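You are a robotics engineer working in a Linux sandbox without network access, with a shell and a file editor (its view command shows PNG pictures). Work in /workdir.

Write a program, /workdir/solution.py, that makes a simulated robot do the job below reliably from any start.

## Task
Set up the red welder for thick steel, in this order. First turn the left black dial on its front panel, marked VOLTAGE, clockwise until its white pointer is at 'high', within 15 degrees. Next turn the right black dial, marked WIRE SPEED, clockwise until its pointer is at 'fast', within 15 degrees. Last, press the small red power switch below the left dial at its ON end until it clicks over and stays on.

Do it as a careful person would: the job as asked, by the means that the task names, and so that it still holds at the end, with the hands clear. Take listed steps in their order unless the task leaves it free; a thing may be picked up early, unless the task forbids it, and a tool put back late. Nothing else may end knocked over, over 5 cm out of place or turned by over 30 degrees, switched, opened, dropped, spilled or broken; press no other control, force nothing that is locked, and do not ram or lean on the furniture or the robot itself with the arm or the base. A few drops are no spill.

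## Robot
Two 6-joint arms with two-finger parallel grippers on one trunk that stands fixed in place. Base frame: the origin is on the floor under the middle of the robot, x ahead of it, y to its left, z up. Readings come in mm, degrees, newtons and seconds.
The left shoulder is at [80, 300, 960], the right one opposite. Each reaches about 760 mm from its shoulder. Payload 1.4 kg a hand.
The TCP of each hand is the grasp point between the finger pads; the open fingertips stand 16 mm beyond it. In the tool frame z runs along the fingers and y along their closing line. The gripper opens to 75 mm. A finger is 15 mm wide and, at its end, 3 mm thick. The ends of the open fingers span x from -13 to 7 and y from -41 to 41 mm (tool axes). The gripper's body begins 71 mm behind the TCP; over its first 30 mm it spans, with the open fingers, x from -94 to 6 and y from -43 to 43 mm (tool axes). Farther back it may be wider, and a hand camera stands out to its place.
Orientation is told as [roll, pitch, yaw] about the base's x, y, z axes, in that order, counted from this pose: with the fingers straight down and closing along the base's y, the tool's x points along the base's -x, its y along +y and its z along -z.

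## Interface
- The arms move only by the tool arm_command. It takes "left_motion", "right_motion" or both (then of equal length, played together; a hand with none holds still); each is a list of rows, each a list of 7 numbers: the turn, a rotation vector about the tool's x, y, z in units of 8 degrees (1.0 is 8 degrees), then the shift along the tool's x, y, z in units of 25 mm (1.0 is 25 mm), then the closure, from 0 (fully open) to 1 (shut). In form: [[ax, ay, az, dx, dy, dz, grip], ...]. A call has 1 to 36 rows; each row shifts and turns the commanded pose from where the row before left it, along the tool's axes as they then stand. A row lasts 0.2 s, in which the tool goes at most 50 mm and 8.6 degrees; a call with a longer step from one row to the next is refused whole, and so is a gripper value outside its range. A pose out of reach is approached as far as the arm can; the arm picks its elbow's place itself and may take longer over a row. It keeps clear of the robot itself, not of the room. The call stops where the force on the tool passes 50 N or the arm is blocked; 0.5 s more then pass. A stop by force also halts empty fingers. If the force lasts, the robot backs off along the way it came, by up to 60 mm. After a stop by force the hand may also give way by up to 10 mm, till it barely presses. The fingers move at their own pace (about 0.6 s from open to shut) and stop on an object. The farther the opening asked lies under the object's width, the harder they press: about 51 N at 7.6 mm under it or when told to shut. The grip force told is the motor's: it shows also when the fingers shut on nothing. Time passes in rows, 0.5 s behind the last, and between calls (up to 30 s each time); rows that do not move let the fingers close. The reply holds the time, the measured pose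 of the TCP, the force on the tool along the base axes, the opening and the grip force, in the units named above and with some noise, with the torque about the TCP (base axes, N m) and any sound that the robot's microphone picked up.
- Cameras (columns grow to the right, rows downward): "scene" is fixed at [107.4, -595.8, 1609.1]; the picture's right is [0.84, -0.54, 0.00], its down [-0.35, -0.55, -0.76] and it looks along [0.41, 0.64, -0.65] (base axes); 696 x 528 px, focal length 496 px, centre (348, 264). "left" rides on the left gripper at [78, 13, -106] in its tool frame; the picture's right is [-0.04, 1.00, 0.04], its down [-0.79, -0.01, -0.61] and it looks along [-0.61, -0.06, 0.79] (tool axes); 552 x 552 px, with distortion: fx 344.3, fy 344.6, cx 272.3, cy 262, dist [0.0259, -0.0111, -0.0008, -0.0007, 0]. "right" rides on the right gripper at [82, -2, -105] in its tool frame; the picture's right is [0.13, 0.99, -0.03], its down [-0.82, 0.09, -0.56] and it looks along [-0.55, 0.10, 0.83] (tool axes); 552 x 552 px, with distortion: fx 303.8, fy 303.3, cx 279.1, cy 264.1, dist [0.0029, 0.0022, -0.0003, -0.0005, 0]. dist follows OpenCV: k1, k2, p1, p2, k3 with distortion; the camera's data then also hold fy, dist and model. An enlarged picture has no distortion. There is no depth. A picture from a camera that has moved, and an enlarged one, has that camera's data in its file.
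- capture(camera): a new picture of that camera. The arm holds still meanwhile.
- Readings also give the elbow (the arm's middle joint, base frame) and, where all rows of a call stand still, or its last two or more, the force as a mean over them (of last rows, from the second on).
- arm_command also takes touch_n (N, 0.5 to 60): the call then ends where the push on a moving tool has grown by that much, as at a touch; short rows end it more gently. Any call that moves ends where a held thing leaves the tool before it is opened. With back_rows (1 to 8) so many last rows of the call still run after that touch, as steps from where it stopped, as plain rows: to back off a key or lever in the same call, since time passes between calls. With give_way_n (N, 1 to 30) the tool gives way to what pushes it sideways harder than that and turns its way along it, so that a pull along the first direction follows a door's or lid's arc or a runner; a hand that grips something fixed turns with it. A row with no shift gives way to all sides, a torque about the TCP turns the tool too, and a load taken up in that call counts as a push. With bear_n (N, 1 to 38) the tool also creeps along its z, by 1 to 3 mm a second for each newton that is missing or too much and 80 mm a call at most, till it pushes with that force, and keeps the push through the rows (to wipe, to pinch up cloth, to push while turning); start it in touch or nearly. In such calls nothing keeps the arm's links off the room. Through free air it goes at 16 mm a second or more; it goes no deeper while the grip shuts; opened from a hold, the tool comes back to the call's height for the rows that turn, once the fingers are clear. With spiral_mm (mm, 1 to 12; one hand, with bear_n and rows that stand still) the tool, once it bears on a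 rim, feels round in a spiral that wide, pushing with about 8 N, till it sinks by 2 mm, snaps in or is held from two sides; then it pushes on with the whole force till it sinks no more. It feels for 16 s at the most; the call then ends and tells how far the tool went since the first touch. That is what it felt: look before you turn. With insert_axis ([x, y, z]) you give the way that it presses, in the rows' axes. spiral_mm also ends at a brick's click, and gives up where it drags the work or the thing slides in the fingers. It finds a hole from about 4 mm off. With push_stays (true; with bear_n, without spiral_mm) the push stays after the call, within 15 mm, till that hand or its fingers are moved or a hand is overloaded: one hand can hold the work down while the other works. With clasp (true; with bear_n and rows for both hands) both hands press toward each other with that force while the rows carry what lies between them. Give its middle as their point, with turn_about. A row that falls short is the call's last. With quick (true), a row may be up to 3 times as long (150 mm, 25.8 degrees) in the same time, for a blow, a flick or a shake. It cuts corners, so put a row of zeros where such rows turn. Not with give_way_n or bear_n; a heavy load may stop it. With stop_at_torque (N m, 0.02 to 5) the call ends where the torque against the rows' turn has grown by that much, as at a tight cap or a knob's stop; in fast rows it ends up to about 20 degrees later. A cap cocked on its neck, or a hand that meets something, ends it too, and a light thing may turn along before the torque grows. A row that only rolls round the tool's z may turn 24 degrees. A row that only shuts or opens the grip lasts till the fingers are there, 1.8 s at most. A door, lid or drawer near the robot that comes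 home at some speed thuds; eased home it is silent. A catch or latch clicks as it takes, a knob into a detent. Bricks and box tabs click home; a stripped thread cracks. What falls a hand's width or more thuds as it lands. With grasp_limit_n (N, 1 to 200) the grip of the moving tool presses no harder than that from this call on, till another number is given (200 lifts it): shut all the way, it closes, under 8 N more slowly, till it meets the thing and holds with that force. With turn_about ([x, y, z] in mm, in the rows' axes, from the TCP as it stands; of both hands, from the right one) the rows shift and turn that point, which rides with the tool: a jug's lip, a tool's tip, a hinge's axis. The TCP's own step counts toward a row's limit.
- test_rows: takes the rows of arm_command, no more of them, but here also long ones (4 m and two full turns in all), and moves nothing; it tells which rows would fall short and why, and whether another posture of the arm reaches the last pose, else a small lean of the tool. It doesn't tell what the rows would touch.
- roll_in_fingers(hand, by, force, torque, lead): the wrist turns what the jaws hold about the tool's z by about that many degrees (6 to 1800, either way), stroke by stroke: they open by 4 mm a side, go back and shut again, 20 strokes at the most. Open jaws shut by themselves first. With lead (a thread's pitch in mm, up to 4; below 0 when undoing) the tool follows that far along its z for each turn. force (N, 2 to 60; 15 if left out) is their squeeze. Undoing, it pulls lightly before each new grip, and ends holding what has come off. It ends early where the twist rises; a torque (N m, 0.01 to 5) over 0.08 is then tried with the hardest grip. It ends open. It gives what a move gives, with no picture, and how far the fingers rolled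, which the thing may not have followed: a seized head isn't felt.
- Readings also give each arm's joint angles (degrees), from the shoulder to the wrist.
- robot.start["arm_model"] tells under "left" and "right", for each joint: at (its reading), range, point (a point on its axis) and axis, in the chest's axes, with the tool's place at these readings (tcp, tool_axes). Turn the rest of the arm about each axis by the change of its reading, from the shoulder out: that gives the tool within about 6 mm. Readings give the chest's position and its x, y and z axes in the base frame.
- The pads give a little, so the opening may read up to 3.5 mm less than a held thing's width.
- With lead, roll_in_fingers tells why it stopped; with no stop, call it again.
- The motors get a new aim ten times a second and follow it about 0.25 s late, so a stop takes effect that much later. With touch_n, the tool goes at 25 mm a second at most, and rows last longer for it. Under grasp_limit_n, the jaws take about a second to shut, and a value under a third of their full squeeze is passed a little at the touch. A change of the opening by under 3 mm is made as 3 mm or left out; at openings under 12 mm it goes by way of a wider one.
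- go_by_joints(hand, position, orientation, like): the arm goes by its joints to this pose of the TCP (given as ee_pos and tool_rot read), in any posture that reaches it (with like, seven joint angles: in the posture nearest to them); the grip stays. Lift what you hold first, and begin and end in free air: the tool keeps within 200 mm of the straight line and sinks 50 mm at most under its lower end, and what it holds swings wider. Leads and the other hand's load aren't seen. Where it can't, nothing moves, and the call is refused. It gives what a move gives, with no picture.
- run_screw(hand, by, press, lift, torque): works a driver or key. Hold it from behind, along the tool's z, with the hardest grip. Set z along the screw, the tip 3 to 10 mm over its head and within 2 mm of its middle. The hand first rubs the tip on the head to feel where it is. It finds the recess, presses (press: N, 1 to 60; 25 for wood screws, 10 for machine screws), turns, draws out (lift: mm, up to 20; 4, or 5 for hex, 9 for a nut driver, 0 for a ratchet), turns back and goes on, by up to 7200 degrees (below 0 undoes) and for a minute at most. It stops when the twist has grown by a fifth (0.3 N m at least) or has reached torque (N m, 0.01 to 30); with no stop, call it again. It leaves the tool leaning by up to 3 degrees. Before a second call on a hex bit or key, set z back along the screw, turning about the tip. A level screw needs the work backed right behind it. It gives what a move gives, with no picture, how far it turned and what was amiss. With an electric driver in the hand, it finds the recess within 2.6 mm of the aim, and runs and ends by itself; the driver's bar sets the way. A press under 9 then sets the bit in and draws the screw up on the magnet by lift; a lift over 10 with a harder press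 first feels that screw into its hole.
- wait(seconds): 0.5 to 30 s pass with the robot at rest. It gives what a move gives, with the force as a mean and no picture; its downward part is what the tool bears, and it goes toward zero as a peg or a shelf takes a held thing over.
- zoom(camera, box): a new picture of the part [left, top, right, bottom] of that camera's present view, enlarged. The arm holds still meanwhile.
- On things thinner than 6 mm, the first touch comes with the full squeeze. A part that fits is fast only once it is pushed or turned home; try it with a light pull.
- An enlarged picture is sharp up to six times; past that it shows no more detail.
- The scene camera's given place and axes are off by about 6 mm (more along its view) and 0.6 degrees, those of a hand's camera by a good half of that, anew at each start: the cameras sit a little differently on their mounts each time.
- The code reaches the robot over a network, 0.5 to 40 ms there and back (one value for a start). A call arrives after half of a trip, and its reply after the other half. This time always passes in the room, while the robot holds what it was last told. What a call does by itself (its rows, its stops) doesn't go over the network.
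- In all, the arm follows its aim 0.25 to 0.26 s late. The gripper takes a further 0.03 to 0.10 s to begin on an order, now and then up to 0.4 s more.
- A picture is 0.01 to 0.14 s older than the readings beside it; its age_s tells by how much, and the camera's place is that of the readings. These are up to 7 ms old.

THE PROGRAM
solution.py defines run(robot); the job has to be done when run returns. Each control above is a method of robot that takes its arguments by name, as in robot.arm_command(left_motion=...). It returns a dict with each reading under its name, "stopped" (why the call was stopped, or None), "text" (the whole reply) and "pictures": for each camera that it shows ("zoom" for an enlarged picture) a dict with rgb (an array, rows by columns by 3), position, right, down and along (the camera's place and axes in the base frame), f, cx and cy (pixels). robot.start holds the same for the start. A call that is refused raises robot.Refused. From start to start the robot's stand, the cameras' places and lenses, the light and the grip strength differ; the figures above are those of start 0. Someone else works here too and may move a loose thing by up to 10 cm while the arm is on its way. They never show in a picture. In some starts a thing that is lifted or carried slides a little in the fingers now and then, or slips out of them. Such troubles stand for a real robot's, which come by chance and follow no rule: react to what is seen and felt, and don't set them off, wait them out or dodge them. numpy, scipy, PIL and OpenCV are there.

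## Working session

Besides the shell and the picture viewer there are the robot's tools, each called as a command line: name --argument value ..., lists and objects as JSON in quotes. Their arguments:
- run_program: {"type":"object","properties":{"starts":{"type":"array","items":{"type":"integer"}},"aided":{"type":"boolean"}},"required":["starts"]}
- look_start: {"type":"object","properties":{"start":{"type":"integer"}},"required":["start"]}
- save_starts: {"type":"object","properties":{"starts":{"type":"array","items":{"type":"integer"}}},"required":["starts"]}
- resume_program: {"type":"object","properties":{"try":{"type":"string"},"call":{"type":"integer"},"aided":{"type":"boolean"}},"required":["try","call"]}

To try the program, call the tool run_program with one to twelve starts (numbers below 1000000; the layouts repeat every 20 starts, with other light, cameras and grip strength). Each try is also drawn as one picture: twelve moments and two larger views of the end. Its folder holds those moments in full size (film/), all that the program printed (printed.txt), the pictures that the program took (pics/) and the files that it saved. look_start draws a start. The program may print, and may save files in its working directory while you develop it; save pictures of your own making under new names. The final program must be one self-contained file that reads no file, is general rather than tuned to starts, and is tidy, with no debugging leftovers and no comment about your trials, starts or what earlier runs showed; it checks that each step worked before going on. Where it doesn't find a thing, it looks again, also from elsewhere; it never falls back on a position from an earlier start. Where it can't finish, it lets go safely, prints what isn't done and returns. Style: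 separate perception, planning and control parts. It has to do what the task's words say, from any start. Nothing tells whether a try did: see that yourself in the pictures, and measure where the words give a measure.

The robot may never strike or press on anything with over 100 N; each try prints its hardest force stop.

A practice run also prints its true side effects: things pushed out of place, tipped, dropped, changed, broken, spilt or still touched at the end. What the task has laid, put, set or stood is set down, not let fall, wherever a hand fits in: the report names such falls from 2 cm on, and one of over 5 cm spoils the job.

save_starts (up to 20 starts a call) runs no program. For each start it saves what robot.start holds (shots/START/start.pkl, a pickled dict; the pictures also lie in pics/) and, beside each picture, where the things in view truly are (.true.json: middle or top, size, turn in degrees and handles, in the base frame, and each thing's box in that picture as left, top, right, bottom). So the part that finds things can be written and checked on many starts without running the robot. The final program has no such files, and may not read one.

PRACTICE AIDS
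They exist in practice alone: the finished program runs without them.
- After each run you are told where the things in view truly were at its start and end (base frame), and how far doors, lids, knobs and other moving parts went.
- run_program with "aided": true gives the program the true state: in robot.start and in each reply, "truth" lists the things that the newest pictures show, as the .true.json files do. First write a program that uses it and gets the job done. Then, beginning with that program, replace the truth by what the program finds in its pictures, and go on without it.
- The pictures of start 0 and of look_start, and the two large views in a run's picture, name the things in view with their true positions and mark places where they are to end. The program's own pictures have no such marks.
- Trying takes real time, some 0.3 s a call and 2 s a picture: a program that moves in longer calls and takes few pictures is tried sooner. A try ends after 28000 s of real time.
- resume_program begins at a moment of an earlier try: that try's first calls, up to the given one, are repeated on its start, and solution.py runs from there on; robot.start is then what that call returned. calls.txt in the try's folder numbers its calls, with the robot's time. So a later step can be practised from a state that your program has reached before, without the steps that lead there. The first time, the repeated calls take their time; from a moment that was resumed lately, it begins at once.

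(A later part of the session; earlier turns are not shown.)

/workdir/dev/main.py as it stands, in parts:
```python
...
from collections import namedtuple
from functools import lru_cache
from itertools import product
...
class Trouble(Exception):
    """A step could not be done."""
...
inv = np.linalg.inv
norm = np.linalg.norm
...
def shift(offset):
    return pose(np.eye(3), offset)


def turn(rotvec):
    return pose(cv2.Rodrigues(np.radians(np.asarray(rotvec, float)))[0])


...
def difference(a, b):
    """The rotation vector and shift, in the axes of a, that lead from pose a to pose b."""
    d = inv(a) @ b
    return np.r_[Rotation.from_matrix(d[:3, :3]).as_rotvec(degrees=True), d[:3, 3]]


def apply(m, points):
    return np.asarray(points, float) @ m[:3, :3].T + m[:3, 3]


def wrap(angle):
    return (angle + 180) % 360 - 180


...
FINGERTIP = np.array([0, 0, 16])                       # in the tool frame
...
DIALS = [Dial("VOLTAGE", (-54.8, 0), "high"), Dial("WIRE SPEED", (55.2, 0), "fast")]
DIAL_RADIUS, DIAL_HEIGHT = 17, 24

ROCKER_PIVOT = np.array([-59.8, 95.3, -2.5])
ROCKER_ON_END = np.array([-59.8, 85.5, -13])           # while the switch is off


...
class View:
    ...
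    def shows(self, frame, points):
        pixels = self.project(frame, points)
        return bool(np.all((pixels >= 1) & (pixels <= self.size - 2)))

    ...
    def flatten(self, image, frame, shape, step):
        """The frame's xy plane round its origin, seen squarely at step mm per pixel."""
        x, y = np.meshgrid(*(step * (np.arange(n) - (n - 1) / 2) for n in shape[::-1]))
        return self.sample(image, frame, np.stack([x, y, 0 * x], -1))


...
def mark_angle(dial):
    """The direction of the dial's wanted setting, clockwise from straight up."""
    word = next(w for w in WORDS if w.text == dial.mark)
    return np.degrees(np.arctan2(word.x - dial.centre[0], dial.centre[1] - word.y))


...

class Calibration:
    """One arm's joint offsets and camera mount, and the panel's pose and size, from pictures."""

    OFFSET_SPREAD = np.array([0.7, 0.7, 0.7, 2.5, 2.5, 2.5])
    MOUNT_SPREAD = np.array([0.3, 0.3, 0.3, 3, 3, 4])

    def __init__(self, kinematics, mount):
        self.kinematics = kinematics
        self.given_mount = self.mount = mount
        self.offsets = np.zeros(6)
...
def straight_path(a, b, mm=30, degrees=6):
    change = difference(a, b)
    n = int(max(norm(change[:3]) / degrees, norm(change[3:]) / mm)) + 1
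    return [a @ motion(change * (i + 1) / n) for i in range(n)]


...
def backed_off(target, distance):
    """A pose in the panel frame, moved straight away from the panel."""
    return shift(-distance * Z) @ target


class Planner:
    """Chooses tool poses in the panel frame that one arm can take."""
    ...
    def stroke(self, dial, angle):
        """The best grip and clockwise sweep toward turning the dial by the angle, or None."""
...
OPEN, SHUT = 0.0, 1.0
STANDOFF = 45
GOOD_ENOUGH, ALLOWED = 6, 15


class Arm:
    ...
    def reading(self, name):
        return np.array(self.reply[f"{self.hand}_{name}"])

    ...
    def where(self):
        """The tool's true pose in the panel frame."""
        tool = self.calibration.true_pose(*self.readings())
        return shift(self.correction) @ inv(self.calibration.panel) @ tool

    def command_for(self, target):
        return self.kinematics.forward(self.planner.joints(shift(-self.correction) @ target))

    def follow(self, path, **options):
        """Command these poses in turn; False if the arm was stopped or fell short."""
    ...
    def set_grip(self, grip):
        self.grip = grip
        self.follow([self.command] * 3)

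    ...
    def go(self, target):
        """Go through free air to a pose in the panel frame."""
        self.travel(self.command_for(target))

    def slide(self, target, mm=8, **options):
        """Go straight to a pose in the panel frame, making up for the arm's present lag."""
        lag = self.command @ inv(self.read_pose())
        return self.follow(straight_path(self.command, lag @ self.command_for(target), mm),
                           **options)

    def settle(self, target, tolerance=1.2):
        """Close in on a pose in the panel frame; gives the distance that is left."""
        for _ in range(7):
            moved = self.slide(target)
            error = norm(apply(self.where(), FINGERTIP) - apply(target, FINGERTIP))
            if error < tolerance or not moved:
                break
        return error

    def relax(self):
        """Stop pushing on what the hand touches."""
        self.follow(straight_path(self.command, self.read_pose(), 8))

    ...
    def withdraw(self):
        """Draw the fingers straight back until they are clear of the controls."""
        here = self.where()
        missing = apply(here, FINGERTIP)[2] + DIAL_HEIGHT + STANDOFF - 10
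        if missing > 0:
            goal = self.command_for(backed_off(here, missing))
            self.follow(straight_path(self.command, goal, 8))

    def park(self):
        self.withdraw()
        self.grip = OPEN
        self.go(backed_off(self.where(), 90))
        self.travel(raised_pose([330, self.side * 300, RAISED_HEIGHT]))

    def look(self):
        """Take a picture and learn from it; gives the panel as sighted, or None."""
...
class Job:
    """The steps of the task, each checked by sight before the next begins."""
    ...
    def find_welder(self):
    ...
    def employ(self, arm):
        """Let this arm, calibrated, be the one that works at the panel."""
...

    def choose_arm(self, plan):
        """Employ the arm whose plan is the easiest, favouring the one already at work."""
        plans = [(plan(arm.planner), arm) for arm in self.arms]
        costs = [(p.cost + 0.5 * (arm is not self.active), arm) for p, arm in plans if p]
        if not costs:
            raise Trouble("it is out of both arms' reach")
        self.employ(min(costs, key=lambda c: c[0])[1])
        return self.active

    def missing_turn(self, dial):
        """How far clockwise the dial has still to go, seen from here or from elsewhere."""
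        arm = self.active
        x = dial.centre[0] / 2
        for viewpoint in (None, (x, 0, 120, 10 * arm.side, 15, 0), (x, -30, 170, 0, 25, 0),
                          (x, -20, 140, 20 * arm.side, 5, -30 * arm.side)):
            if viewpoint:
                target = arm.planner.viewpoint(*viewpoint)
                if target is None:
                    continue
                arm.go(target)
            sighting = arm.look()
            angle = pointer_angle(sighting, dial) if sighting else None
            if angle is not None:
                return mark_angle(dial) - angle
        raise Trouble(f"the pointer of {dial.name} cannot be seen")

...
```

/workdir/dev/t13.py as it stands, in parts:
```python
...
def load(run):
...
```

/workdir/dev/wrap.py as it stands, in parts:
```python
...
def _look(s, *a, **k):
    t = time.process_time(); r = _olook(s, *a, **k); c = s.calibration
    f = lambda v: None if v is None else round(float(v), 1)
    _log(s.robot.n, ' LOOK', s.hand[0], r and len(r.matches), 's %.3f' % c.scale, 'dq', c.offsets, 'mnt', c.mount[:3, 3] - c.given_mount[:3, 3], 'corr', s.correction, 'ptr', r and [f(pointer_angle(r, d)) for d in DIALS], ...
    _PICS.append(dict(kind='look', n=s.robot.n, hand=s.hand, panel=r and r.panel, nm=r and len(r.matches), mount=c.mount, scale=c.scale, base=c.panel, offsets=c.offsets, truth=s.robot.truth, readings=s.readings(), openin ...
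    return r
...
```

View /tmp/a.png

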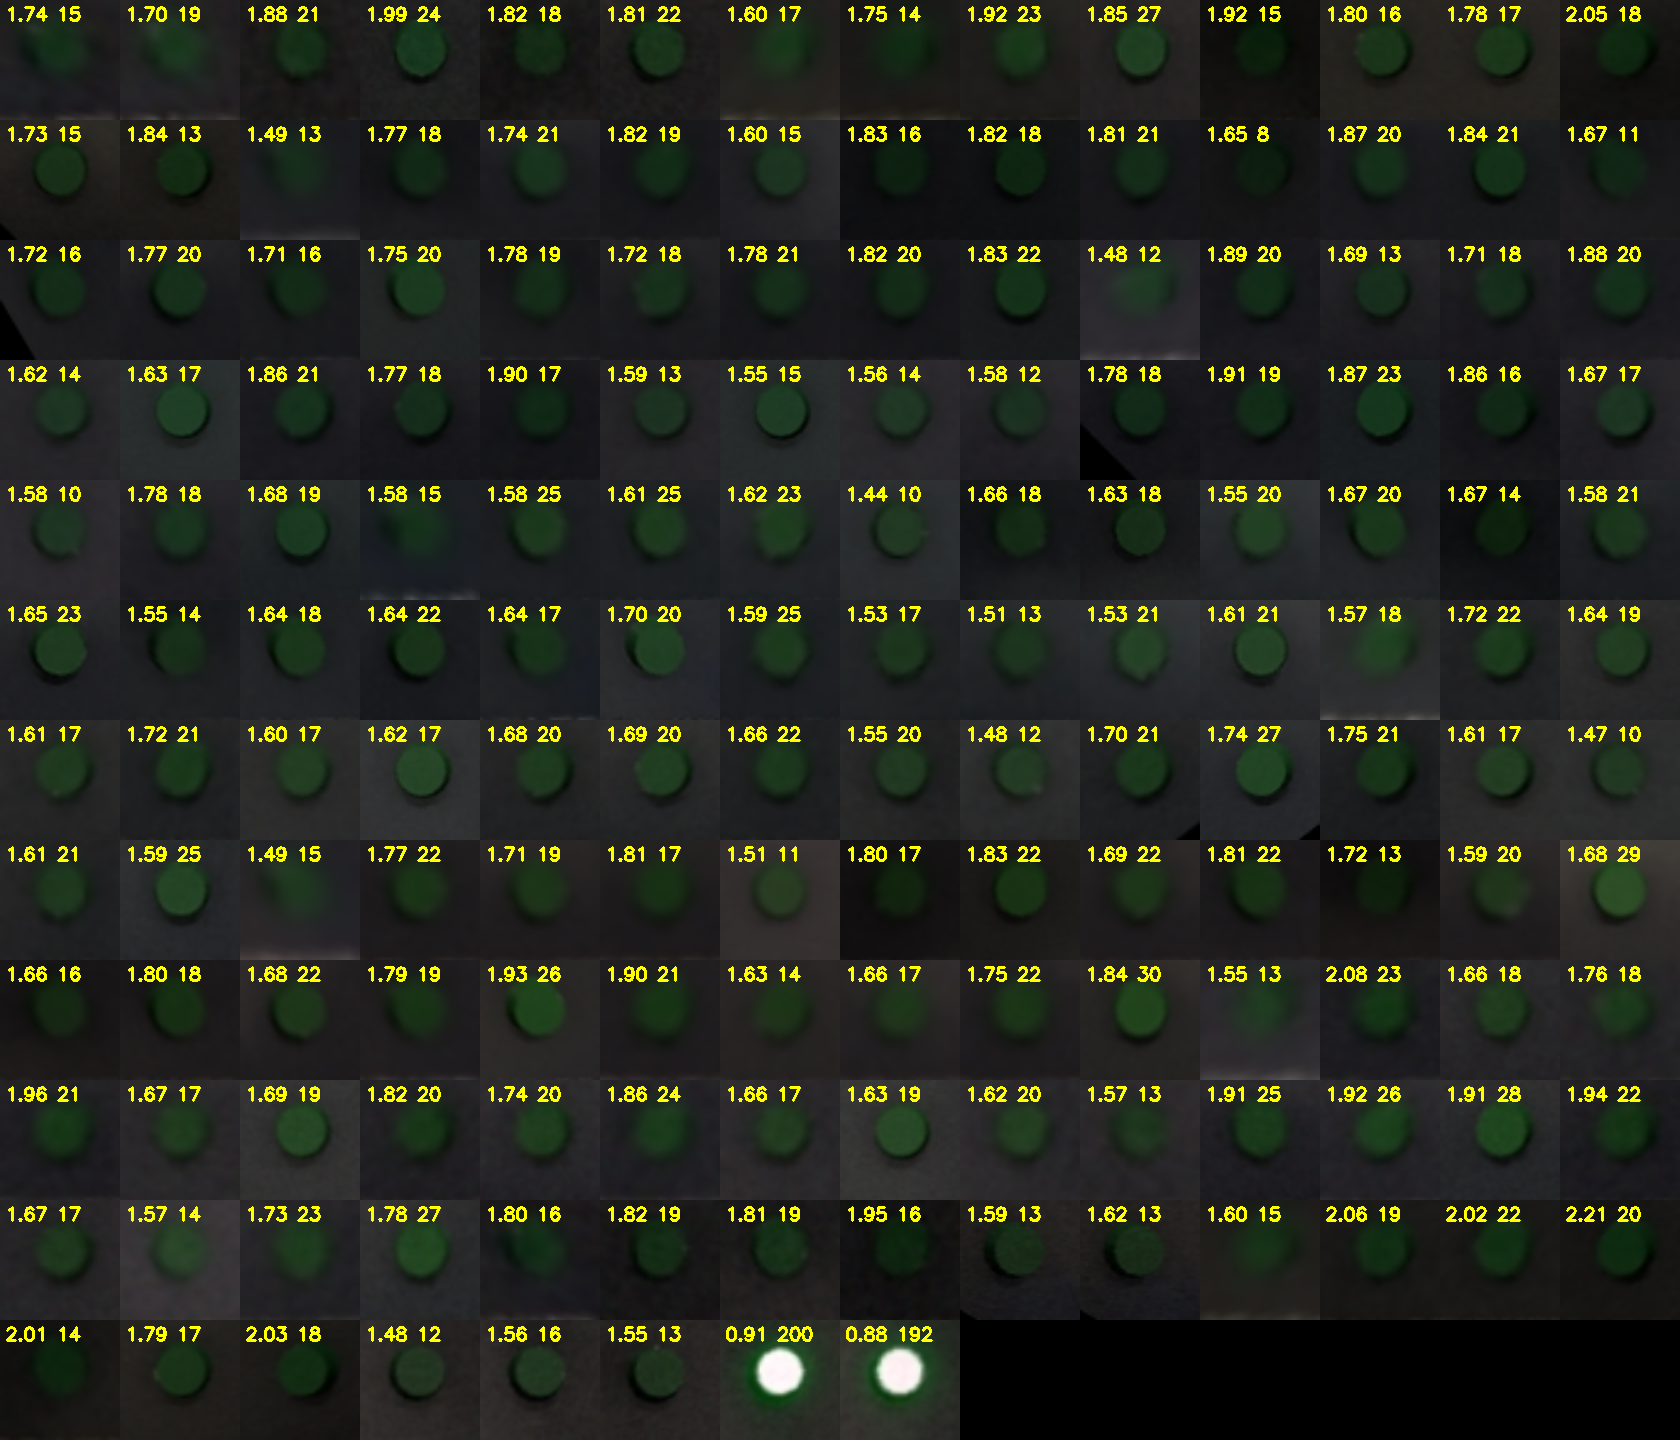

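```bash
cd /workdir && cp dev/main.py dev/main_v1.py && cat > dev/edit1.py <<'E'
s=open('dev/main.py').read()
def rep(a,b):
    global s
    assert s.count(a)==1,(s.count(a),a)
    s=s.replace(a,b)
rep('''ROCKER_PIVOT = np.array([-59.8, 95.3, -2.5])
ROCKER_ON_END = np.array([-59.8, 85.5, -13])           # while the switch is off
''','''ROCKER_ON_END = np.array([-59.8, 86, -13])             # while the switch is off
LAMP, LAMP_RADIUS = np.array([-9.8, 93.2, -3]), 5
''')
rep('''class Calibration:
''','''def lamp_lit(sighting):
    """Whether the POWER lamp shines; None if neither its light nor its green lens shows."""
    view, step, n = sighting.view, 0.5, 24
    lens = sighting.panel @ shift(LAMP)
    if not view.shows(lens, LAMP_RADIUS * np.array([X, Y, -X, -Y])):
        return None
    patch = view.flatten(view.rgb, lens, (2 * n + 1, 2 * n + 1), step)
    radius = np.hypot(*(np.indices(patch.shape[:2]) - n)) * step / LAMP_RADIUS
    inside, around = (np.median(patch[part], axis=0) for part in (radius < 0.6, radius > 2))
    if inside[1] - around[1] > 90:
        return True
    red, green, _ = (inside + 10) / (around + 10)
    return False if green > 1.25 * red else None


class Calibration:
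''')
rep('''GOOD_ENOUGH, ALLOWED = 6, 15
''','''ON_MARK = 6                # a pointer this near its mark counts as set
PRESS_LIMIT = 38           # N as read, which includes the joints' friction
''')
rep('''    def settle(self, target, tolerance=1.2):
        """Close in on a pose in the panel frame; gives the distance that is left."""
        for _ in range(7):
            moved = self.slide(target)
            error = norm(apply(self.where(), FINGERTIP) - apply(target, FINGERTIP))
            if error < tolerance or not moved:
                break
        return error
''','''    def approach(self, target):
        """Come up to a pose in the panel frame in steps; True if the fingertips got there."""
        self.go(backed_off(target, STANDOFF + 10))
        self.slide(backed_off(target, STANDOFF - 10))
        self.look()
        for gap in (12, 0, 0, 0):
            if not self.slide(backed_off(target, gap)):
                break
            if self.distance_to(target) < 2:
                break
        return self.distance_to(target) < 4.5

    def distance_to(self, target):
        return norm(apply(self.where(), FINGERTIP) - apply(target, FINGERTIP))

    def push_till_click(self):
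        """Press toward the panel in short steps, no farther than a click or the force limit."""
        inward = self.calibration.panel[:3, 2]
        for _ in range(16):
            moved = self.follow([shift(1.5 * inward) @ self.command])
            force = -self.reading("contact_force") @ inward
            if not moved or force > PRESS_LIMIT or "click" in (self.reply.get("heard") or ""):
                break
''')
rep('''        if missing > 0:
            goal''','''        if missing > 10:
            goal''')
i=s.index('    def missing_turn(self, dial):')
s=s[:i]+'''    def observe(self, name, place, read):
        """What read() makes of a sighting of the panel, from here or else from elsewhere."""
        arm = self.active
        x, y = np.divide(place[:2], 2)
        for viewpoint in (None, (x, y, 120, 10 * arm.side, 15, 0), (x, y - 30, 170, 0, 25, 0),
                          (x, y - 20, 140, 20 * arm.side, 5, -30 * arm.side)):
            if viewpoint:
                target = arm.planner.viewpoint(*viewpoint)
                if target is None:
                    continue
                arm.go(target)
            sighting = arm.look()
            value = read(sighting) if sighting else None
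            if value is not None:
                return value
        raise Trouble(f"{name} cannot be seen")

    def missing_turn(self, dial):
        """How far clockwise the dial has still to go."""
        return mark_angle(dial) - self.observe(f"the pointer of {dial.name}", dial.centre,
                                               partial(pointer_angle, dial=dial))

    def powered(self):
        return self.observe("the POWER lamp", LAMP, lamp_lit)

    def set_dial(self, dial):
        missing = self.missing_turn(dial)
        for _ in range(12):
            if abs(missing) <= ON_MARK:
                break
            self.turn_dial(self.choose(partial(Planner.stroke, dial=dial, angle=missing)))
            missing = self.missing_turn(dial)
        if abs(missing) > ON_MARK:
            raise Trouble(f"{dial.name} stays {missing:.0f} degrees from '{dial.mark}'")

    def turn_dial(self, stroke):
        """Grip the dial, turn it about its own axis, let go and draw back."""
        arm = self.active

        def at(roll):
            return stroke.face @ turn(roll * Z) @ stroke.grip

        def roll_now():
            return difference(stroke.face, arm.where() @ inv(stroke.grip))[2]

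        def roll_on(first, last):
            rolls = np.linspace(first, last, int(abs(last - first) / 5) + 2)
            path = [arm.command_for(at(roll)) for roll in rolls]
            return arm.follow(straight_path(arm.command, path[0], 8) + path[1:],
                              stop_at_torque=0.8)

        if arm.approach(at(stroke.start)):
            arm.set_grip(SHUT)
            if abs(arm.reading("opening") - 2 * DIAL_RADIUS * arm.calibration.scale) < 8:
                gripped, end = roll_now(), stroke.start + stroke.sweep
                if roll_on(stroke.start, end):
                    lag = stroke.sweep - (roll_now() - gripped)
                    if lag > 2:
                        roll_on(end, end + min(lag, 6))
                arm.relax()
            arm.set_grip(OPEN)
        arm.withdraw()

    def switch_on(self):
        if self.powered():
            return
        for lower in (0, 2.5, -2.5, 0):
            touch = shift(lower * Y) @ self.choose(Planner.press).touch
            arm = self.active
            arm.set_grip(SHUT)
            if arm.approach(backed_off(touch, 6)):
                arm.push_till_click()
            arm.withdraw()
            if self.powered():
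                return
        raise Trouble("the POWER lamp stays dark")

    def let_go(self):
        if self.active:
            self.active.park()


def run(robot):
    job = Job(robot)
    steps = [(f"{dial.name} to '{dial.mark}'", partial(job.set_dial, dial)) for dial in DIALS]
    steps.append(("power switch on", job.switch_on))
    try:
        job.find_welder()
        while steps:
            name, do = steps[0]
            do()
            print("Done:", name)
            steps.pop(0)
    except (Trouble, robot.Refused) as trouble:
        print(f"Not done: {', '.join(name for name, _ in steps)} ({trouble})")
    try:
        job.let_go()
    except (Trouble, robot.Refused) as trouble:
        print(f"Not done: parking the hand ({trouble})")
'''
rep('''    def choose_arm(self, plan):
        """Employ the arm whose plan is the easiest, favouring the one already at work."""
        plans = [(plan(arm.planner), arm) for arm in self.arms]
        costs = [(p.cost + 0.5 * (arm is not self.active), arm) for p, arm in plans if p]
        if not costs:
            raise Trouble("it is out of both arms' reach")
        self.employ(min(costs, key=lambda c: c[0])[1])
        return self.active
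''','''    def choose(self, make_plan):
        """Employ the arm with the easiest plan, favouring the one at work; gives that plan."""
        while True:
            plans = {arm: make_plan(arm.planner) for arm in self.arms}
            able = [arm for arm in self.arms if plans[arm]]
            if not able:
                raise Trouble("it is out of both arms' reach")
            arm = min(able, key=lambda a: plans[a].cost + 0.5 * (a is not self.active))
            calibrated = arm.surveyed
            self.employ(arm)
            if calibrated:
                return plans[arm]
''')
rep('''    def park(self):
        self.withdraw()
        self.grip = OPEN
''','''    def park(self):
        """Let go, and take the hand well away from the welder."""
        if self.grip != OPEN:
            self.set_grip(OPEN)
        self.withdraw()
''')
rep('from functools import lru_cache','from functools import lru_cache, partial')
open('dev/main.py','w').write(s)
w=open('dev/wrap.py').read()
w=w.replace("r and 'rocker_angle' in globals() and f(rocker_angle(r))","'lamp', r and lamp_lit(r)")
open('dev/wrap.py','w').write(w)
E
python3 dev/edit1.py && cat dev/main.py dev/wrap.py > solution.py && python3 -c "import solution"
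```

```text
(no output)
```

run_program --starts '[5,8,11,18,2,9,13,15]' --aided true

```text
start 5: the program ran to its end; ended at 267 s after 197 calls; force stops 0; side effects: none; picture: runs/007_start5/film.png
truly, at the start (base frame, mm): voltage dial middle [756.0, 15.0, 1191.0], turned to -30.0 degrees (shut -90.0, open 90.0); wire speed dial middle [757.0, -102.0, 1191.0], turned to 40.0 degrees (shut -120.0, open 120.0); welder power switch middle [764.0, 20.0, 1090.0], turned to -12.0 degrees (shut -12.0, open 12.0); earth lead middle [473.0, 139.0, 726.0]; magnetic earth clamp middle [652.0, 258.0, 967.0], turned -90.0 degrees
truly, at the end (base frame, mm): voltage dial middle [756.0, 15.0, 1191.0], turned to 90.0 degrees (shut -90.0, open 90.0); wire speed dial middle [757.0, -102.0, 1191.0], turned to 115.5 degrees (shut -120.0, open 120.0); welder power switch middle [764.0, 20.0, 1091.0], turned to 11.9 degrees (shut -12.0, open 12.0); vice jaw middle [475.0, -278.0, 1006.0], slid to -0.0 (shut 0.0, open 85.0); magnetic earth clamp middle [652.0, 258.0, 967.0], turned -90.0 degrees
truly, parts that move: voltage dial turns from -90 (shut) to 90 (open) degrees: -30 at the start, -30.7 to 90 on the way, 90 at the end; wire speed dial turns from -120 (shut) to 120 (open) degrees: 40 at the start, 40 to 115.5 on the way, 115.5 at the end; welder power switch turns from -12 (shut) to 12 (open) degrees: -12 at the start, -12 to 11.9 on the way, 11.9 at the end; vice jaw slides from 0 (shut) to 85 (open) mm: -0 at the start, -0 to -0 on the way, -0 at the end; wire spool door turns from 0 (shut) to 90 (open) degrees: 0 at the start, 0 to 0 on the way, 0 at the end; gas valve turns from 0 (shut) to 180 (open) degrees: 0 at the start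, 0 to 0 on the way, 0 at the end; flow gauge needle turns from -120 (shut) to 120 (open) degrees: -120 at the start, -120 to -120 on the way, -120 at the end
Done: VOLTAGE to 'high'
Done: WIRE SPEED to 'fast'
Done: power switch on

start 8: the program ran to its end; ended at 147 s after 91 calls; force stops 0; side effects: none; picture: runs/007_start8/film.png
truly, at the start (base frame, mm): voltage dial middle [733.0, 70.0, 1189.0], turned to -30.0 degrees (shut -90.0, open 90.0); wire speed dial middle [742.0, -47.0, 1189.0], turned to 40.0 degrees (shut -120.0, open 120.0); welder power switch middle [740.0, 76.0, 1088.0], turned to -12.0 degrees (shut -12.0, open 12.0); vice screw bar middle [393.0, -248.0, 978.0], turned to 0.0 degrees (shut 0.0, open 200.0); vice jaw middle [472.0, -242.0, 1004.0], slid to 0.0 (shut 0.0, open 85.0); earth lead middle [441.0, 174.0, 724.0]; magnetic earth clamp middle [612.0, 305.0, 965.0], turned -86.0 degrees; short steel tube middle [694.0, 495.0, 993.0], turned -122.0 degrees
truly, at the end (base frame, mm): voltage dial middle [733.0, 70.0, 1189.0], turned to 89.8 degrees (shut -90.0, open 90.0); wire speed dial middle [742.0, -47.0, 1189.0], turned to 115.2 degrees (shut -120.0, open 120.0); welder power switch middle [740.0, 76.0, 1089.0], turned to 12.0 degrees (shut -12.0, open 12.0); vice jaw middle [472.0, -242.0, 1004.0], slid to 0.0 (shut 0.0, open 85.0); magnetic earth clamp middle [612.0, 305.0, 965.0], turned -86.0 degrees
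truly, parts that move: voltage dial turns from -90 (shut) to 90 (open) degrees: -30 at the start, -30 to 89.8 on the way, 89.8 at the end; wire speed dial turns from -120 (shut) to 120 (open) degrees: 40 at the start, 40 to 115.2 on the way, 115.2 at the end; welder power switch turns from -12 (shut) to 12 (open) degrees: -12 at the start, -12 to 12 on the way, 12 at the end; vice screw bar turns from 0 (shut) to 200 (open) degrees: 0 at the start, 0 to 0 on the way, 0 at the end; vice jaw slides from 0 (shut) to 85 (open) mm: 0 at the start, 0 to 0 on the way, 0 at the end; wire spool door turns from 0 (shut) to 90 (open) degrees: 0 at the start, 0 to 0 on the way, 0 at the end; gas valve turns from 0 (shut) to 180 (open) degrees: 0 at the start, 0 to 0 on the way, 0 at the end; flow gauge needle turns from -120 (shut) to 120 (open) degrees: -120 at the start, -120 to -120 on the way, -120 at the end
Done: VOLTAGE to 'high'
Done: WIRE SPEED to 'fast'
Done: power switch on

start 11: the program ran to its end; ended at 159 s after 101 calls; force stops 0; side effects: none; picture: runs/007_start11/film.png
truly, at the start (base frame, mm): voltage dial middle [736.0, 26.0, 1157.0], turned to -30.0 degrees (shut -90.0, open 90.0); wire speed dial middle [737.0, -87.0, 1157.0], turned to 40.0 degrees (shut -120.0, open 120.0); welder power switch middle [743.0, 31.0, 1058.0], turned to -12.0 degrees (shut -12.0, open 12.0); vice screw bar middle [387.0, -260.0, 952.0], turned to 0.0 degrees (shut 0.0, open 200.0); vice jaw middle [464.0, -259.0, 977.0], slid to 0.0 (shut 0.0, open 82.0); magnetic earth clamp middle [634.0, 261.0, 939.0], turned -90.0 degrees; earth lead middle [461.0, 145.0, 706.0]; rusty coil spring middle [686.0, -270.0, 1065.0], turned -81.0 degrees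; short steel tube middle [771.0, 380.0, 967.0], turned -99.0 degrees; wood varnish tin middle [820.0, 196.0, 965.0], turned -71.0 degrees
truly, at the end (base frame, mm): voltage dial middle [736.0, 26.0, 1157.0], turned to 90.0 degrees (shut -90.0, open 90.0); wire speed dial middle [737.0, -87.0, 1157.0], turned to 115.6 degrees (shut -120.0, open 120.0); welder power switch middle [743.0, 31.0, 1060.0], turned to 12.0 degrees (shut -12.0, open 12.0); vice screw bar middle [387.0, -260.0, 952.0], turned to 0.0 degrees (shut 0.0, open 200.0); vice jaw middle [464.0, -259.0, 977.0], slid to 0.0 (shut 0.0, open 82.0); rusty coil spring middle [686.0, -270.0, 1065.0], turned -81.0 degrees; magnetic earth clamp middle [634.0, 261.0, 939.0], turned -90.0 degrees
truly, parts that move: voltage dial turns from -90 (shut) to 90 (open) degrees: -30 at the start, -30 to 90 on the way, 90 at the end; wire speed dial turns from -120 (shut) to 120 (open) degrees: 40 at the start, 40 to 115.6 on the way, 115.6 at the end; welder power switch turns from -12 (shut) to 12 (open) degrees: -12 at the start, -12 to 12 on the way, 12 at the end; vice screw bar turns from 0 (shut) to 200 (open) degrees: 0 at the start, 0 to 0 on the way, 0 at the end; vice jaw slides from 0 (shut) to 82 (open) mm: 0 at the start, 0 to 0 on the way, 0 at the end; wire spool door turns from 0 (shut) to 90 (open) degrees: 0 at the start, 0 to 0 on the way, 0 at the end; gas valve turns from 0 (shut) to 180 (open) degrees: 0 at the start, 0 to 0 on the way, 0 at the end; flow gauge needle turns from -120 (shut) to 120 (open) degrees: -120 at the start, -120 to -120 on the way, -120 at the end
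Done: VOLTAGE to 'high'
Done: WIRE SPEED to 'fast'
Done: power switch on

start 18: the program ran to its end; ended at 158 s after 103 calls; force stops 0; side effects: none; picture: runs/007_start18/film.png
truly, at the start (base frame, mm): voltage dial middle [709.0, 96.0, 1203.0], turned to -30.0 degrees (shut -90.0, open 90.0); wire speed dial middle [722.0, -22.0, 1203.0], turned to 40.0 degrees (shut -120.0, open 120.0); welder power switch middle [716.0, 102.0, 1100.0], turned to -12.0 degrees (shut -12.0, open 12.0); vice screw bar middle [375.0, -237.0, 989.0], turned to 0.0 degrees (shut 0.0, open 200.0); vice jaw middle [455.0, -228.0, 1015.0], slid to 0.0 (shut 0.0, open 86.0); magnetic earth clamp middle [579.0, 331.0, 976.0], turned -84.0 degrees; earth lead middle [411.0, 192.0, 731.0]; short steel tube middle [683.0, 470.0, 1005.0], turned -62.0 degrees
truly, at the end (base frame, mm): voltage dial middle [709.0, 96.0, 1203.0], turned to 90.0 degrees (shut -90.0, open 90.0); wire speed dial middle [722.0, -22.0, 1203.0], turned to 114.9 degrees (shut -120.0, open 120.0); welder power switch middle [716.0, 102.0, 1102.0], turned to 12.0 degrees (shut -12.0, open 12.0); vice screw bar middle [375.0, -237.0, 989.0], turned to 0.0 degrees (shut 0.0, open 200.0); vice jaw middle [455.0, -228.0, 1015.0], slid to 0.0 (shut 0.0, open 86.0); magnetic earth clamp middle [579.0, 331.0, 976.0], turned -84.0 degrees; short steel tube middle [683.0, 470.0, 1005.0], turned -62.0 degrees
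truly, parts that move: voltage dial turns from -90 (shut) to 90 (open) degrees: -30 at the start, -30.1 to 90 on the way, 90 at the end; wire speed dial turns from -120 (shut) to 120 (open) degrees: 40 at the start, 40 to 114.9 on the way, 114.9 at the end; welder power switch turns from -12 (shut) to 12 (open) degrees: -12 at the start, -12 to 12 on the way, 12 at the end; vice screw bar turns from 0 (shut) to 200 (open) degrees: 0 at the start, 0 to 0 on the way, 0 at the end; vice jaw slides from 0 (shut) to 86 (open) mm: 0 at the start, 0 to 0 on the way, 0 at the end; wire spool door turns from 0 (shut) to 90 (open) degrees: 0 at the start, 0 to 0 on the way, 0 at the end; gas valve turns from 0 (shut) to 180 (open) degrees: 0 at the start, 0 to 0 on the way, 0 at the end; flow gauge needle turns from -120 (shut) to 120 (open) degrees: -120 at the start, -120 to -120 on the way, -120 at the end
Done: VOLTAGE to 'high'
Done: WIRE SPEED to 'fast'
Done: power switch on

start 2: the program ran to its end; ended at 129 s after 78 calls; force stops 0; side effects: none; picture: runs/007_start2/film.png
truly, at the start (base frame, mm): voltage dial middle [657.0, -84.0, 1053.0], turned to -30.0 degrees (shut -90.0, open 90.0); wire speed dial middle [647.0, -186.0, 1053.0], turned to 40.0 degrees (shut -120.0, open 120.0); welder power switch middle [664.0, -80.0, 964.0], turned to -12.0 degrees (shut -12.0, open 12.0); vice jaw middle [384.0, -314.0, 890.0], slid to 0.0 (shut 0.0, open 75.0); spray can middle [605.0, -371.0, 908.0], turned 82.0 degrees; lid middle [605.0, -371.0, 986.0], turned 82.0 degrees; magnetic earth clamp middle [588.0, 138.0, 856.0], turned -96.0 degrees; white spirit bottle middle [744.0, -323.0, 938.0], turned 16.0 degrees; short steel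 tube middle [699.0, 232.0, 881.0], turned -50.0 degrees; short steel tube middle [726.0, 330.0, 881.0], turned -96.0 degrees; lid middle [744.0, -323.0, 1045.0], turned 16.0 degrees; earth lead middle [419.0, 50.0, 644.0]; steel practice plate middle [726.0, 424.0, 827.0], turned -94.0 degrees; penetrating oil can middle [803.0, 46.0, 900.0], turned -127.0 degrees; lid middle [803.0, 46.0, 968.0], turned -127.0 degrees; wire spool door middle [857.0, -45.0, 1044.0], turned to 0.0 degrees (shut 0.0, open 90.0)
truly, at the end (base frame, mm): voltage dial middle [657.0, -84.0, 1053.0], turned to 90.0 degrees (shut -90.0, open 90.0); wire speed dial middle [647.0, -186.0, 1053.0], turned to 114.7 degrees (shut -120.0, open 120.0); welder power switch middle [664.0, -80.0, 966.0], turned to 11.9 degrees (shut -12.0, open 12.0); vice jaw middle [384.0, -314.0, 890.0], slid to 0.0 (shut 0.0, open 75.0); vice screw bar middle [314.0, -307.0, 868.0], turned to 0.0 degrees (shut 0.0, open 200.0); lid middle [605.0, -371.0, 986.0], turned 82.0 degrees; spray can middle [605.0, -371.0, 908.0], turned 82.0 degrees; lid middle [744.0, -323.0, 1045.0], turned 16.0 degrees
truly, parts that move: voltage dial turns from -90 (shut) to 90 (open) degrees: -30 at the start, -30.1 to 90 on the way, 90 at the end; wire speed dial turns from -120 (shut) to 120 (open) degrees: 40 at the start, 40 to 114.7 on the way, 114.7 at the end; welder power switch turns from -12 (shut) to 12 (open) degrees: -12 at the start, -12 to 11.9 on the way, 11.9 at the end; vice jaw slides from 0 (shut) to 75 (open) mm: 0 at the start, 0 to 0 on the way, 0 at the end; wire spool door turns from 0 (shut) to 90 (open) degrees: 0 at the start, 0 to 0 on the way, 0 at the end; gas valve turns from 0 (shut) to 180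 (open) degrees: 0 at the start, 0 to 0 on the way, 0 at the end; vice screw bar turns from 0 (shut) to 200 (open) degrees: 0 at the start, 0 to 0 on the way, 0 at the end
Done: VOLTAGE to 'high'
Done: WIRE SPEED to 'fast'
Done: power switch on

start 9: the program ran to its end; ended at 132 s after 88 calls; force stops 0; side effects: none; picture: runs/007_start9/film.png
truly, at the start (base frame, mm): voltage dial middle [665.0, -69.0, 1084.0], turned to -30.0 degrees (shut -90.0, open 90.0); wire speed dial middle [654.0, -174.0, 1084.0], turned to 40.0 degrees (shut -120.0, open 120.0); welder power switch middle [672.0, -64.0, 992.0], turned to -12.0 degrees (shut -12.0, open 12.0); vice jaw middle [380.0, -305.0, 915.0], slid to 0.0 (shut 0.0, open 77.0); water bottle middle [582.0, -361.0, 977.0], turned 102.0 degrees; vice screw bar middle [309.0, -297.0, 892.0], turned to 0.0 degrees (shut 0.0, open 200.0); magnetic earth clamp middle [596.0, 162.0, 880.0], turned -96.0 degrees; water bottle cap middle [582.0, -361.0, 1102.0], turned 102.0 degrees; short steel tube middle [704.0, 273.0, 906.0], turned -86.0 degrees; earth lead middle [420.0, 73.0, 660.0]; rusty coil spring middle [758.0, -350.0, 998.0], turned -59.0 degrees; short steel tube middle [767.0, 364.0, 906.0], turned -85.0 degrees; steel practice plate middle [741.0, 458.0, 850.0], turned -94.0 degrees
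truly, at the end (base frame, mm): voltage dial middle [665.0, -69.0, 1084.0], turned to 89.3 degrees (shut -90.0, open 90.0); wire speed dial middle [654.0, -174.0, 1084.0], turned to 116.3 degrees (shut -120.0, open 120.0); welder power switch middle [672.0, -64.0, 993.0], turned to 11.9 degrees (shut -12.0, open 12.0); water bottle cap middle [582.0, -361.0, 1102.0], turned 102.0 degrees; water bottle middle [582.0, -361.0, 977.0], turned 102.0 degrees
truly, parts that move: voltage dial turns from -90 (shut) to 90 (open) degrees: -30 at the start, -30.5 to 89.3 on the way, 89.3 at the end; wire speed dial turns from -120 (shut) to 120 (open) degrees: 40 at the start, 40 to 116.4 on the way, 116.3 at the end; welder power switch turns from -12 (shut) to 12 (open) degrees: -12 at the start, -12 to 11.9 on the way, 11.9 at the end; vice jaw slides from 0 (shut) to 77 (open) mm: 0 at the start, 0 to 0 on the way, 0 at the end; vice screw bar turns from 0 (shut) to 200 (open) degrees: 0 at the start, 0 to 0 on the way, 0 at the end; gas valve turns from 0 (shut) to 180 (open) degrees: 0 at the start, 0 to 0 on the way, 0 at the end; wire spool door turns from 0 (shut) to 90 (open) degrees: 0 at the start, 0 to 0 on the way, 0 at the end; flow gauge needle turns from -120 (shut) to 120 (open) degrees: -120 at the start, -120 to -120 on the way, -120 at the end
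Done: VOLTAGE to 'high'
Done: WIRE SPEED to 'fast'
Done: power switch on

start 13: the program ran to its end; ended at 137 s after 87 calls; force stops 0; side effects: none; picture: runs/007_start13/film.png
truly, at the start (base frame, mm): voltage dial middle [634.0, -45.0, 1045.0], turned to -30.0 degrees (shut -90.0, open 90.0); wire speed dial middle [630.0, -146.0, 1045.0], turned to 40.0 degrees (shut -120.0, open 120.0); welder power switch middle [640.0, -41.0, 957.0], turned to -12.0 degrees (shut -12.0, open 12.0); vice jaw middle [379.0, -290.0, 884.0], slid to -0.0 (shut 0.0, open 74.0); vice screw bar middle [310.0, -287.0, 862.0], turned to -0.0 degrees (shut 0.0, open 200.0); spray can middle [701.0, -298.0, 902.0], turned 166.0 degrees; magnetic earth clamp middle [552.0, 170.0, 850.0], turned -92.0 degrees; lid middle [701.0, -298.0, 979.0], turned 166.0 degrees; short steel tube middle [648.0, 249.0, 875.0], turned -44.0 degrees; short steel tube middle [675.0, 369.0, 875.0], turned -92.0 degrees; earth lead middle [390.0, 73.0, 641.0]; steel practice plate middle [712.0, 446.0, 822.0], turned -61.0 degrees; sanding block middle [774.0, 291.0, 833.0], turned -12.0 degrees; pein hammer middle [760.0, 170.0, 944.0], turned -34.0 degrees; steel practice plate middle [666.0, 564.0, 822.0], turned -90.0 degrees; wire brush middle [815.0, 476.0, 838.0], turned -106.0 degrees
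truly, at the end (base frame, mm): voltage dial middle [634.0, -45.0, 1045.0], turned to 89.4 degrees (shut -90.0, open 90.0); wire speed dial middle [630.0, -146.0, 1045.0], turned to 114.8 degrees (shut -120.0, open 120.0); welder power switch middle [640.0, -41.0, 959.0], turned to 11.9 degrees (shut -12.0, open 12.0); vice jaw middle [379.0, -290.0, 884.0], slid to -0.0 (shut 0.0, open 74.0); vice screw bar middle [310.0, -287.0, 862.0], turned to -0.0 degrees (shut 0.0, open 200.0); lid middle [701.0, -298.0, 979.0], turned 166.0 degrees
truly, parts that move: voltage dial turns from -90 (shut) to 90 (open) degrees: -30 at the start, -30 to 89.4 on the way, 89.4 at the end; wire speed dial turns from -120 (shut) to 120 (open) degrees: 40 at the start, 40 to 114.8 on the way, 114.8 at the end; welder power switch turns from -12 (shut) to 12 (open) degrees: -12 at the start, -12 to 11.9 on the way, 11.9 at the end; vice jaw slides from 0 (shut) to 74 (open) mm: -0 at the start, -0 to -0 on the way, -0 at the end; vice screw bar turns from 0 (shut) to 200 (open) degrees: -0 at the start, -0 to -0 on the way, -0 at the end; gas valve turns from 0 (shut) to 180 (open) degrees: 0 at the start, 0 to 0 on the way, 0 at the end; wire spool door turns from 0 (shut) to 90 (open) degrees: 0 at the start, 0 to 0 on the way, 0 at the end
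Done: VOLTAGE to 'high'
Done: WIRE SPEED to 'fast'
Done: power switch on

start 15: the program ran to its end; ended at 4 s after 2 calls; force stops 1, the hardest at 60 N; side effects: none; picture: runs/007_start15/film.png
truly, at the start (base frame, mm): voltage dial middle [699.0, 142.0, 1194.0], turned to -30.0 degrees (shut -90.0, open 90.0); wire speed dial middle [712.0, 26.0, 1194.0], turned to 40.0 degrees (shut -120.0, open 120.0); welder power switch middle [705.0, 149.0, 1092.0], turned to -12.0 degrees (shut -12.0, open 12.0); vice screw bar middle [369.0, -189.0, 981.0], turned to -0.0 degrees (shut 0.0, open 200.0); vice jaw middle [448.0, -181.0, 1007.0], slid to -0.0 (shut 0.0, open 85.0); magnetic earth clamp middle [568.0, 375.0, 968.0], turned -84.0 degrees; earth lead middle [402.0, 236.0, 725.0]
truly, at the end (base frame, mm): voltage dial middle [699.0, 142.0, 1194.0], turned to -30.0 degrees (shut -90.0, open 90.0); wire speed dial middle [712.0, 26.0, 1194.0], turned to 40.0 degrees (shut -120.0, open 120.0); welder power switch middle [705.0, 149.0, 1092.0], turned to -12.0 degrees (shut -12.0, open 12.0); vice screw bar middle [369.0, -189.0, 981.0], turned to -0.0 degrees (shut 0.0, open 200.0); vice jaw middle [448.0, -181.0, 1007.0], slid to 0.0 (shut 0.0, open 85.0); magnetic earth clamp middle [568.0, 375.0, 968.0], turned -84.0 degrees
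truly, parts that move: voltage dial turns from -90 (shut) to 90 (open) degrees: -30 at the start, -30 to -30 on the way, -30 at the end; wire speed dial turns from -120 (shut) to 120 (open) degrees: 40 at the start, 40 to 40 on the way, 40 at the end; welder power switch turns from -12 (shut) to 12 (open) degrees: -12 at the start, -12 to -12 on the way, -12 at the end; vice screw bar turns from 0 (shut) to 200 (open) degrees: -0 at the start, -0 to -0 on the way, -0 at the end; vice jaw slides from 0 (shut) to 85 (open) mm: -0 at the start, -0 to -0 on the way, 0 at the end
Not done: VOLTAGE to 'high', WIRE SPEED to 'fast', power switch on (the right arm was stopped: stopped in row 5 (right hand): the force on the tool passed its limit at 60 N (the readings are from after the stop); the commanded pose is now the measured one)
```

```bash
cd /workdir && cut -c1-400 runs/007_start15/log.txt; cat runs/007_start15/calls.txt | cut -c1-300; ls runs/007_start15/film runs/007_start15/pics; python3 - <<'E'
import pickle,json,glob
for i in range(40):
    s=pickle.load(open(f'shots/{i}/start.pkl','rb'))
    T={}
    for f in glob.glob(f'shots/{i}/pics/*.true.json'):
        j=json.load(open(f))
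        for t in (j if isinstance(j,list) else j.get('things',[])):
            T[t['name']]=t.get('middle')
    print(i,s['left_ee_pos'],s['right_ee_pos'],s['right_tool_rot'],'bar',T.get('vice screw bar'),'jaw',T.get('vice jaw'))
L=pickle.load(open('runs/007_start15/log.pkl','rb'))
print(L[-1]['reply']['text'])
E
```

```text
1 2.5 find_welder/rise l tip None lag [0.7 0.9 4. ] 0.1 F [-1.0, 1.6, -2.8] Mx -0.03 op 75.0 0.1 el 78.7 
2 3.9 find_welder/rise r tip None lag [ -1.1   7.2 346.3] 1.4 F [1.4, 0.5, -1.5] Mx -0.08 op 75.0 0.1 el 119.4 {'stopped': 'stopped in row 5 (right hand): the force on the tool passed its limit at 60 N (the readings are from after the stop); the commanded pose is now the measured one', 'stops so far': '1, the hardest at 60 N', 'stopped in row 5 (right hand)': 'the force on the tool passed its limi
1 2.5 s arm_command
2 3.9 s arm_command
runs/007_start15/film:
00_0s.png
01_0s.png
02_0s.png
03_0s.png
04_0s.png
05_0s.png
06_4s.png
07_4s.png
08_4s.png
09_4s.png
10_4s.png
11_4s.png

runs/007_start15/pics:
000_left.json
000_left.png
000_right.json
000_right.png
000_scene.json
000_scene.png
0 [393.4, 300.6, 894.2] [306.0, -299.7, 884.2] [-0.4, -0.2, 0.6] bar None jaw None
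1 [302.4, 298.5, 889.5] [378.8, -409.3, 884.0] [-0.4, -0.1, 0.5] bar None jaw None
2 [399.3, 297.2, 884.9] [485.6, -197.5, 877.6] [-0.1, -0.7, 0.1] bar None jaw None
3 [396.7, 299.4, 885.1] [306.7, -300.4, 884.8] [0.4, -0.3, 0.0] bar None jaw None
4 [397.8, 300.5, 885.1] [305.5, -300.5, 884.3] [0.3, 0.0, 0.0] bar None jaw None
5 [304.2, 299.8, 883.9] [293.0, -377.1, 884.1] [-0.3, -0.2, 0.6] bar None jaw None
6 [236.4, 462.8, 1034.3] [378.7, -408.2, 884.6] [-0.4, -0.1, 0.5] bar None jaw None
7 [396.6, 299.6, 884.6] [378.6, -408.9, 884.9] [-0.4, -0.2, -0.1] bar None jaw None
8 [305.4, 301.7, 886.7] [378.4, -409.7, 886.1] [0.2, -0.5, -0.2] bar None jaw None
9 [397.6, 304.1, 887.4] [488.9, -198.3, 886.8] [-0.5, -1.4, -0.4] bar None jaw None
10 [393.8, 299.6, 893.2] [308.3, -300.6, 885.1] [0.3, -0.7, 0.0] bar None jaw None
11 [395.4, 302.2, 894.9] [377.6, -411.2, 885.8] [-0.3, -0.1, 0.1] bar None jaw None
12 [305.1, 300.5, 886.7] [306.1, -301.6, 883.8] [-0.2, -0.1, 0.1] bar None jaw None
13 [396.6, 297.7, 884.9] [499.2, -301.0, 876.6] [-0.2, -0.7, 0.2] bar None jaw None
14 [397.0, 298.4, 885.5] [307.0, -300.1, 884.5] [-0.4, -0.4, 0.6] bar None jaw None
15 [236.9, 463.3, 1034.4] [304.6, -300.5, 884.1] [0.2, 0.2, -0.5] bar None jaw None
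16 [397.0, 299.6, 884.7] [304.4, -300.4, 884.3] [0.4, 0.2, -0.1] bar None jaw None
17 [305.9, 302.5, 885.3] [378.5, -407.5, 885.2] [-0.2, -0.1, 0.6] bar None jaw None
18 [241.0, 466.6, 1032.9] [377.8, -409.6, 885.6] [0.3, -0.3, -0.2] bar None jaw None
19 [398.4, 302.4, 885.6] [378.0, -409.3, 884.5] [-0.4, 0.0, 0.5] bar None jaw None
20 [393.8, 300.8, 888.7] [305.8, -298.5, 883.8] [0.4, -0.1, 0.4] bar None jaw None
21 [303.2, 300.0, 889.4] [379.7, -407.7, 884.3] [0.0, -0.4, 0.6] bar None jaw None
22 [399.4, 301.5, 884.8] [483.7, -194.9, 873.7] [0.3, 0.0, 0.5] bar None jaw None
23 [397.5, 297.7, 886.2] [306.5, -301.8, 884.7] [0.0, -0.3, 0.0] bar None jaw None
24 [397.7, 297.9, 884.7] [305.5, -300.4, 884.6] [0.3, 0.0, 0.0] bar None jaw None
25 [304.2, 299.7, 883.8] [293.2, -377.1, 884.6] [-0.3, -0.2, 0.6] bar None jaw None
26 [236.9, 462.7, 1034.0] [378.6, -408.6, 884.5] [-0.4, -0.1, 0.5] bar None jaw None
27 [397.2, 297.5, 884.9] [379.0, -406.8, 884.2] [0.2, -0.2, -0.1] bar None jaw None
28 [306.1, 299.7, 886.6] [379.6, -410.9, 886.2] [-0.5, -0.5, 0.2] bar None jaw None
29 [397.5, 299.5, 888.3] [483.9, -195.8, 887.7] [-0.1, -0.4, 0.5] bar None jaw None
30 [393.0, 300.2, 891.7] [308.6, -301.3, 884.7] [0.0, -0.8, 0.0] bar None jaw None
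31 [395.9, 302.1, 895.2] [378.2, -410.3, 885.9] [0.2, -0.4, 0.0] bar None jaw None
32 [303.9, 297.7, 886.7] [306.0, -302.5, 884.0] [-0.4, -0.1, 0.1] bar None jaw None
33 [305.5, 302.1, 1032.0] [236.7, -463.2, 1034.2] [-0.5, 0.0, -0.2] bar None jaw None
34 [396.7, 297.1, 884.7] [307.5, -298.4, 884.3] [0.5, -0.5, 0.3] bar None jaw None
35 [236.6, 463.1, 1034.3] [303.0, -300.2, 880.1] [0.3, 1.4, -0.5] bar None jaw None
36 [397.1, 300.3, 884.5] [304.8, -298.7, 884.1] [0.4, 0.1, 0.3] bar None jaw None
37 [305.4, 302.4, 886.4] [377.5, -411.6, 885.9] [-0.4, -0.2, 0.1] bar None jaw None
38 [241.4, 465.0, 1034.2] [377.8, -409.8, 885.7] [0.3, -0.3, -0.2] bar None jaw None
39 [397.8, 303.3, 885.2] [378.1, -409.1, 884.5] [-0.4, 0.0, 0.6] bar None jaw None
t: 3.9
left_ee_pos: [236.3, 462.4, 1225.7]
left_tool_rot: [43.3, -36.9, -14.6]
left_contact_force: [-0.2, 1.1, 0.8]
left_wrist_torque: [0.04, 0.05, 0.02]
left_opening: 75.0
left_gripper_force: 0.0
left_joint angles: [-28.9, -25.3, 0.0, 78.7, 73.1, 101.4, -34.1]
left_elbow: [-20.8, 254.9, 1199.0]
right_ee_pos: [305.7, -307.7, 883.7]
right_tool_rot: [-3.5, -1.1, -0.7]
right_contact_force: [1.4, 0.5, -1.5]
right_wrist_torque: [-0.08, -0.01, -0.02]
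right_opening: 75.0
right_gripper_force: 0.1
right_joint angles: [0.4, 7.2, 0.0, 119.4, 52.5, 93.6, 1.1]
right_elbow: [113.0, -299.9, 1222.0]
right joints allow a turn about the tool's z of: [120.0, -120.0]
chest position: [-0.1, 0.1, 960.0]
chest axes: [[1.0, -0.0001, 0.0], [0.0001, 1.0, 0.0], [0.0, 0.0, 1.0]]
stops so far: 1, the hardest at 60 N
stopped in row 5 (right hand): the force on the tool passed its limit at 60 N (the readings are from after the stop); the commanded pose is now the measured one
```

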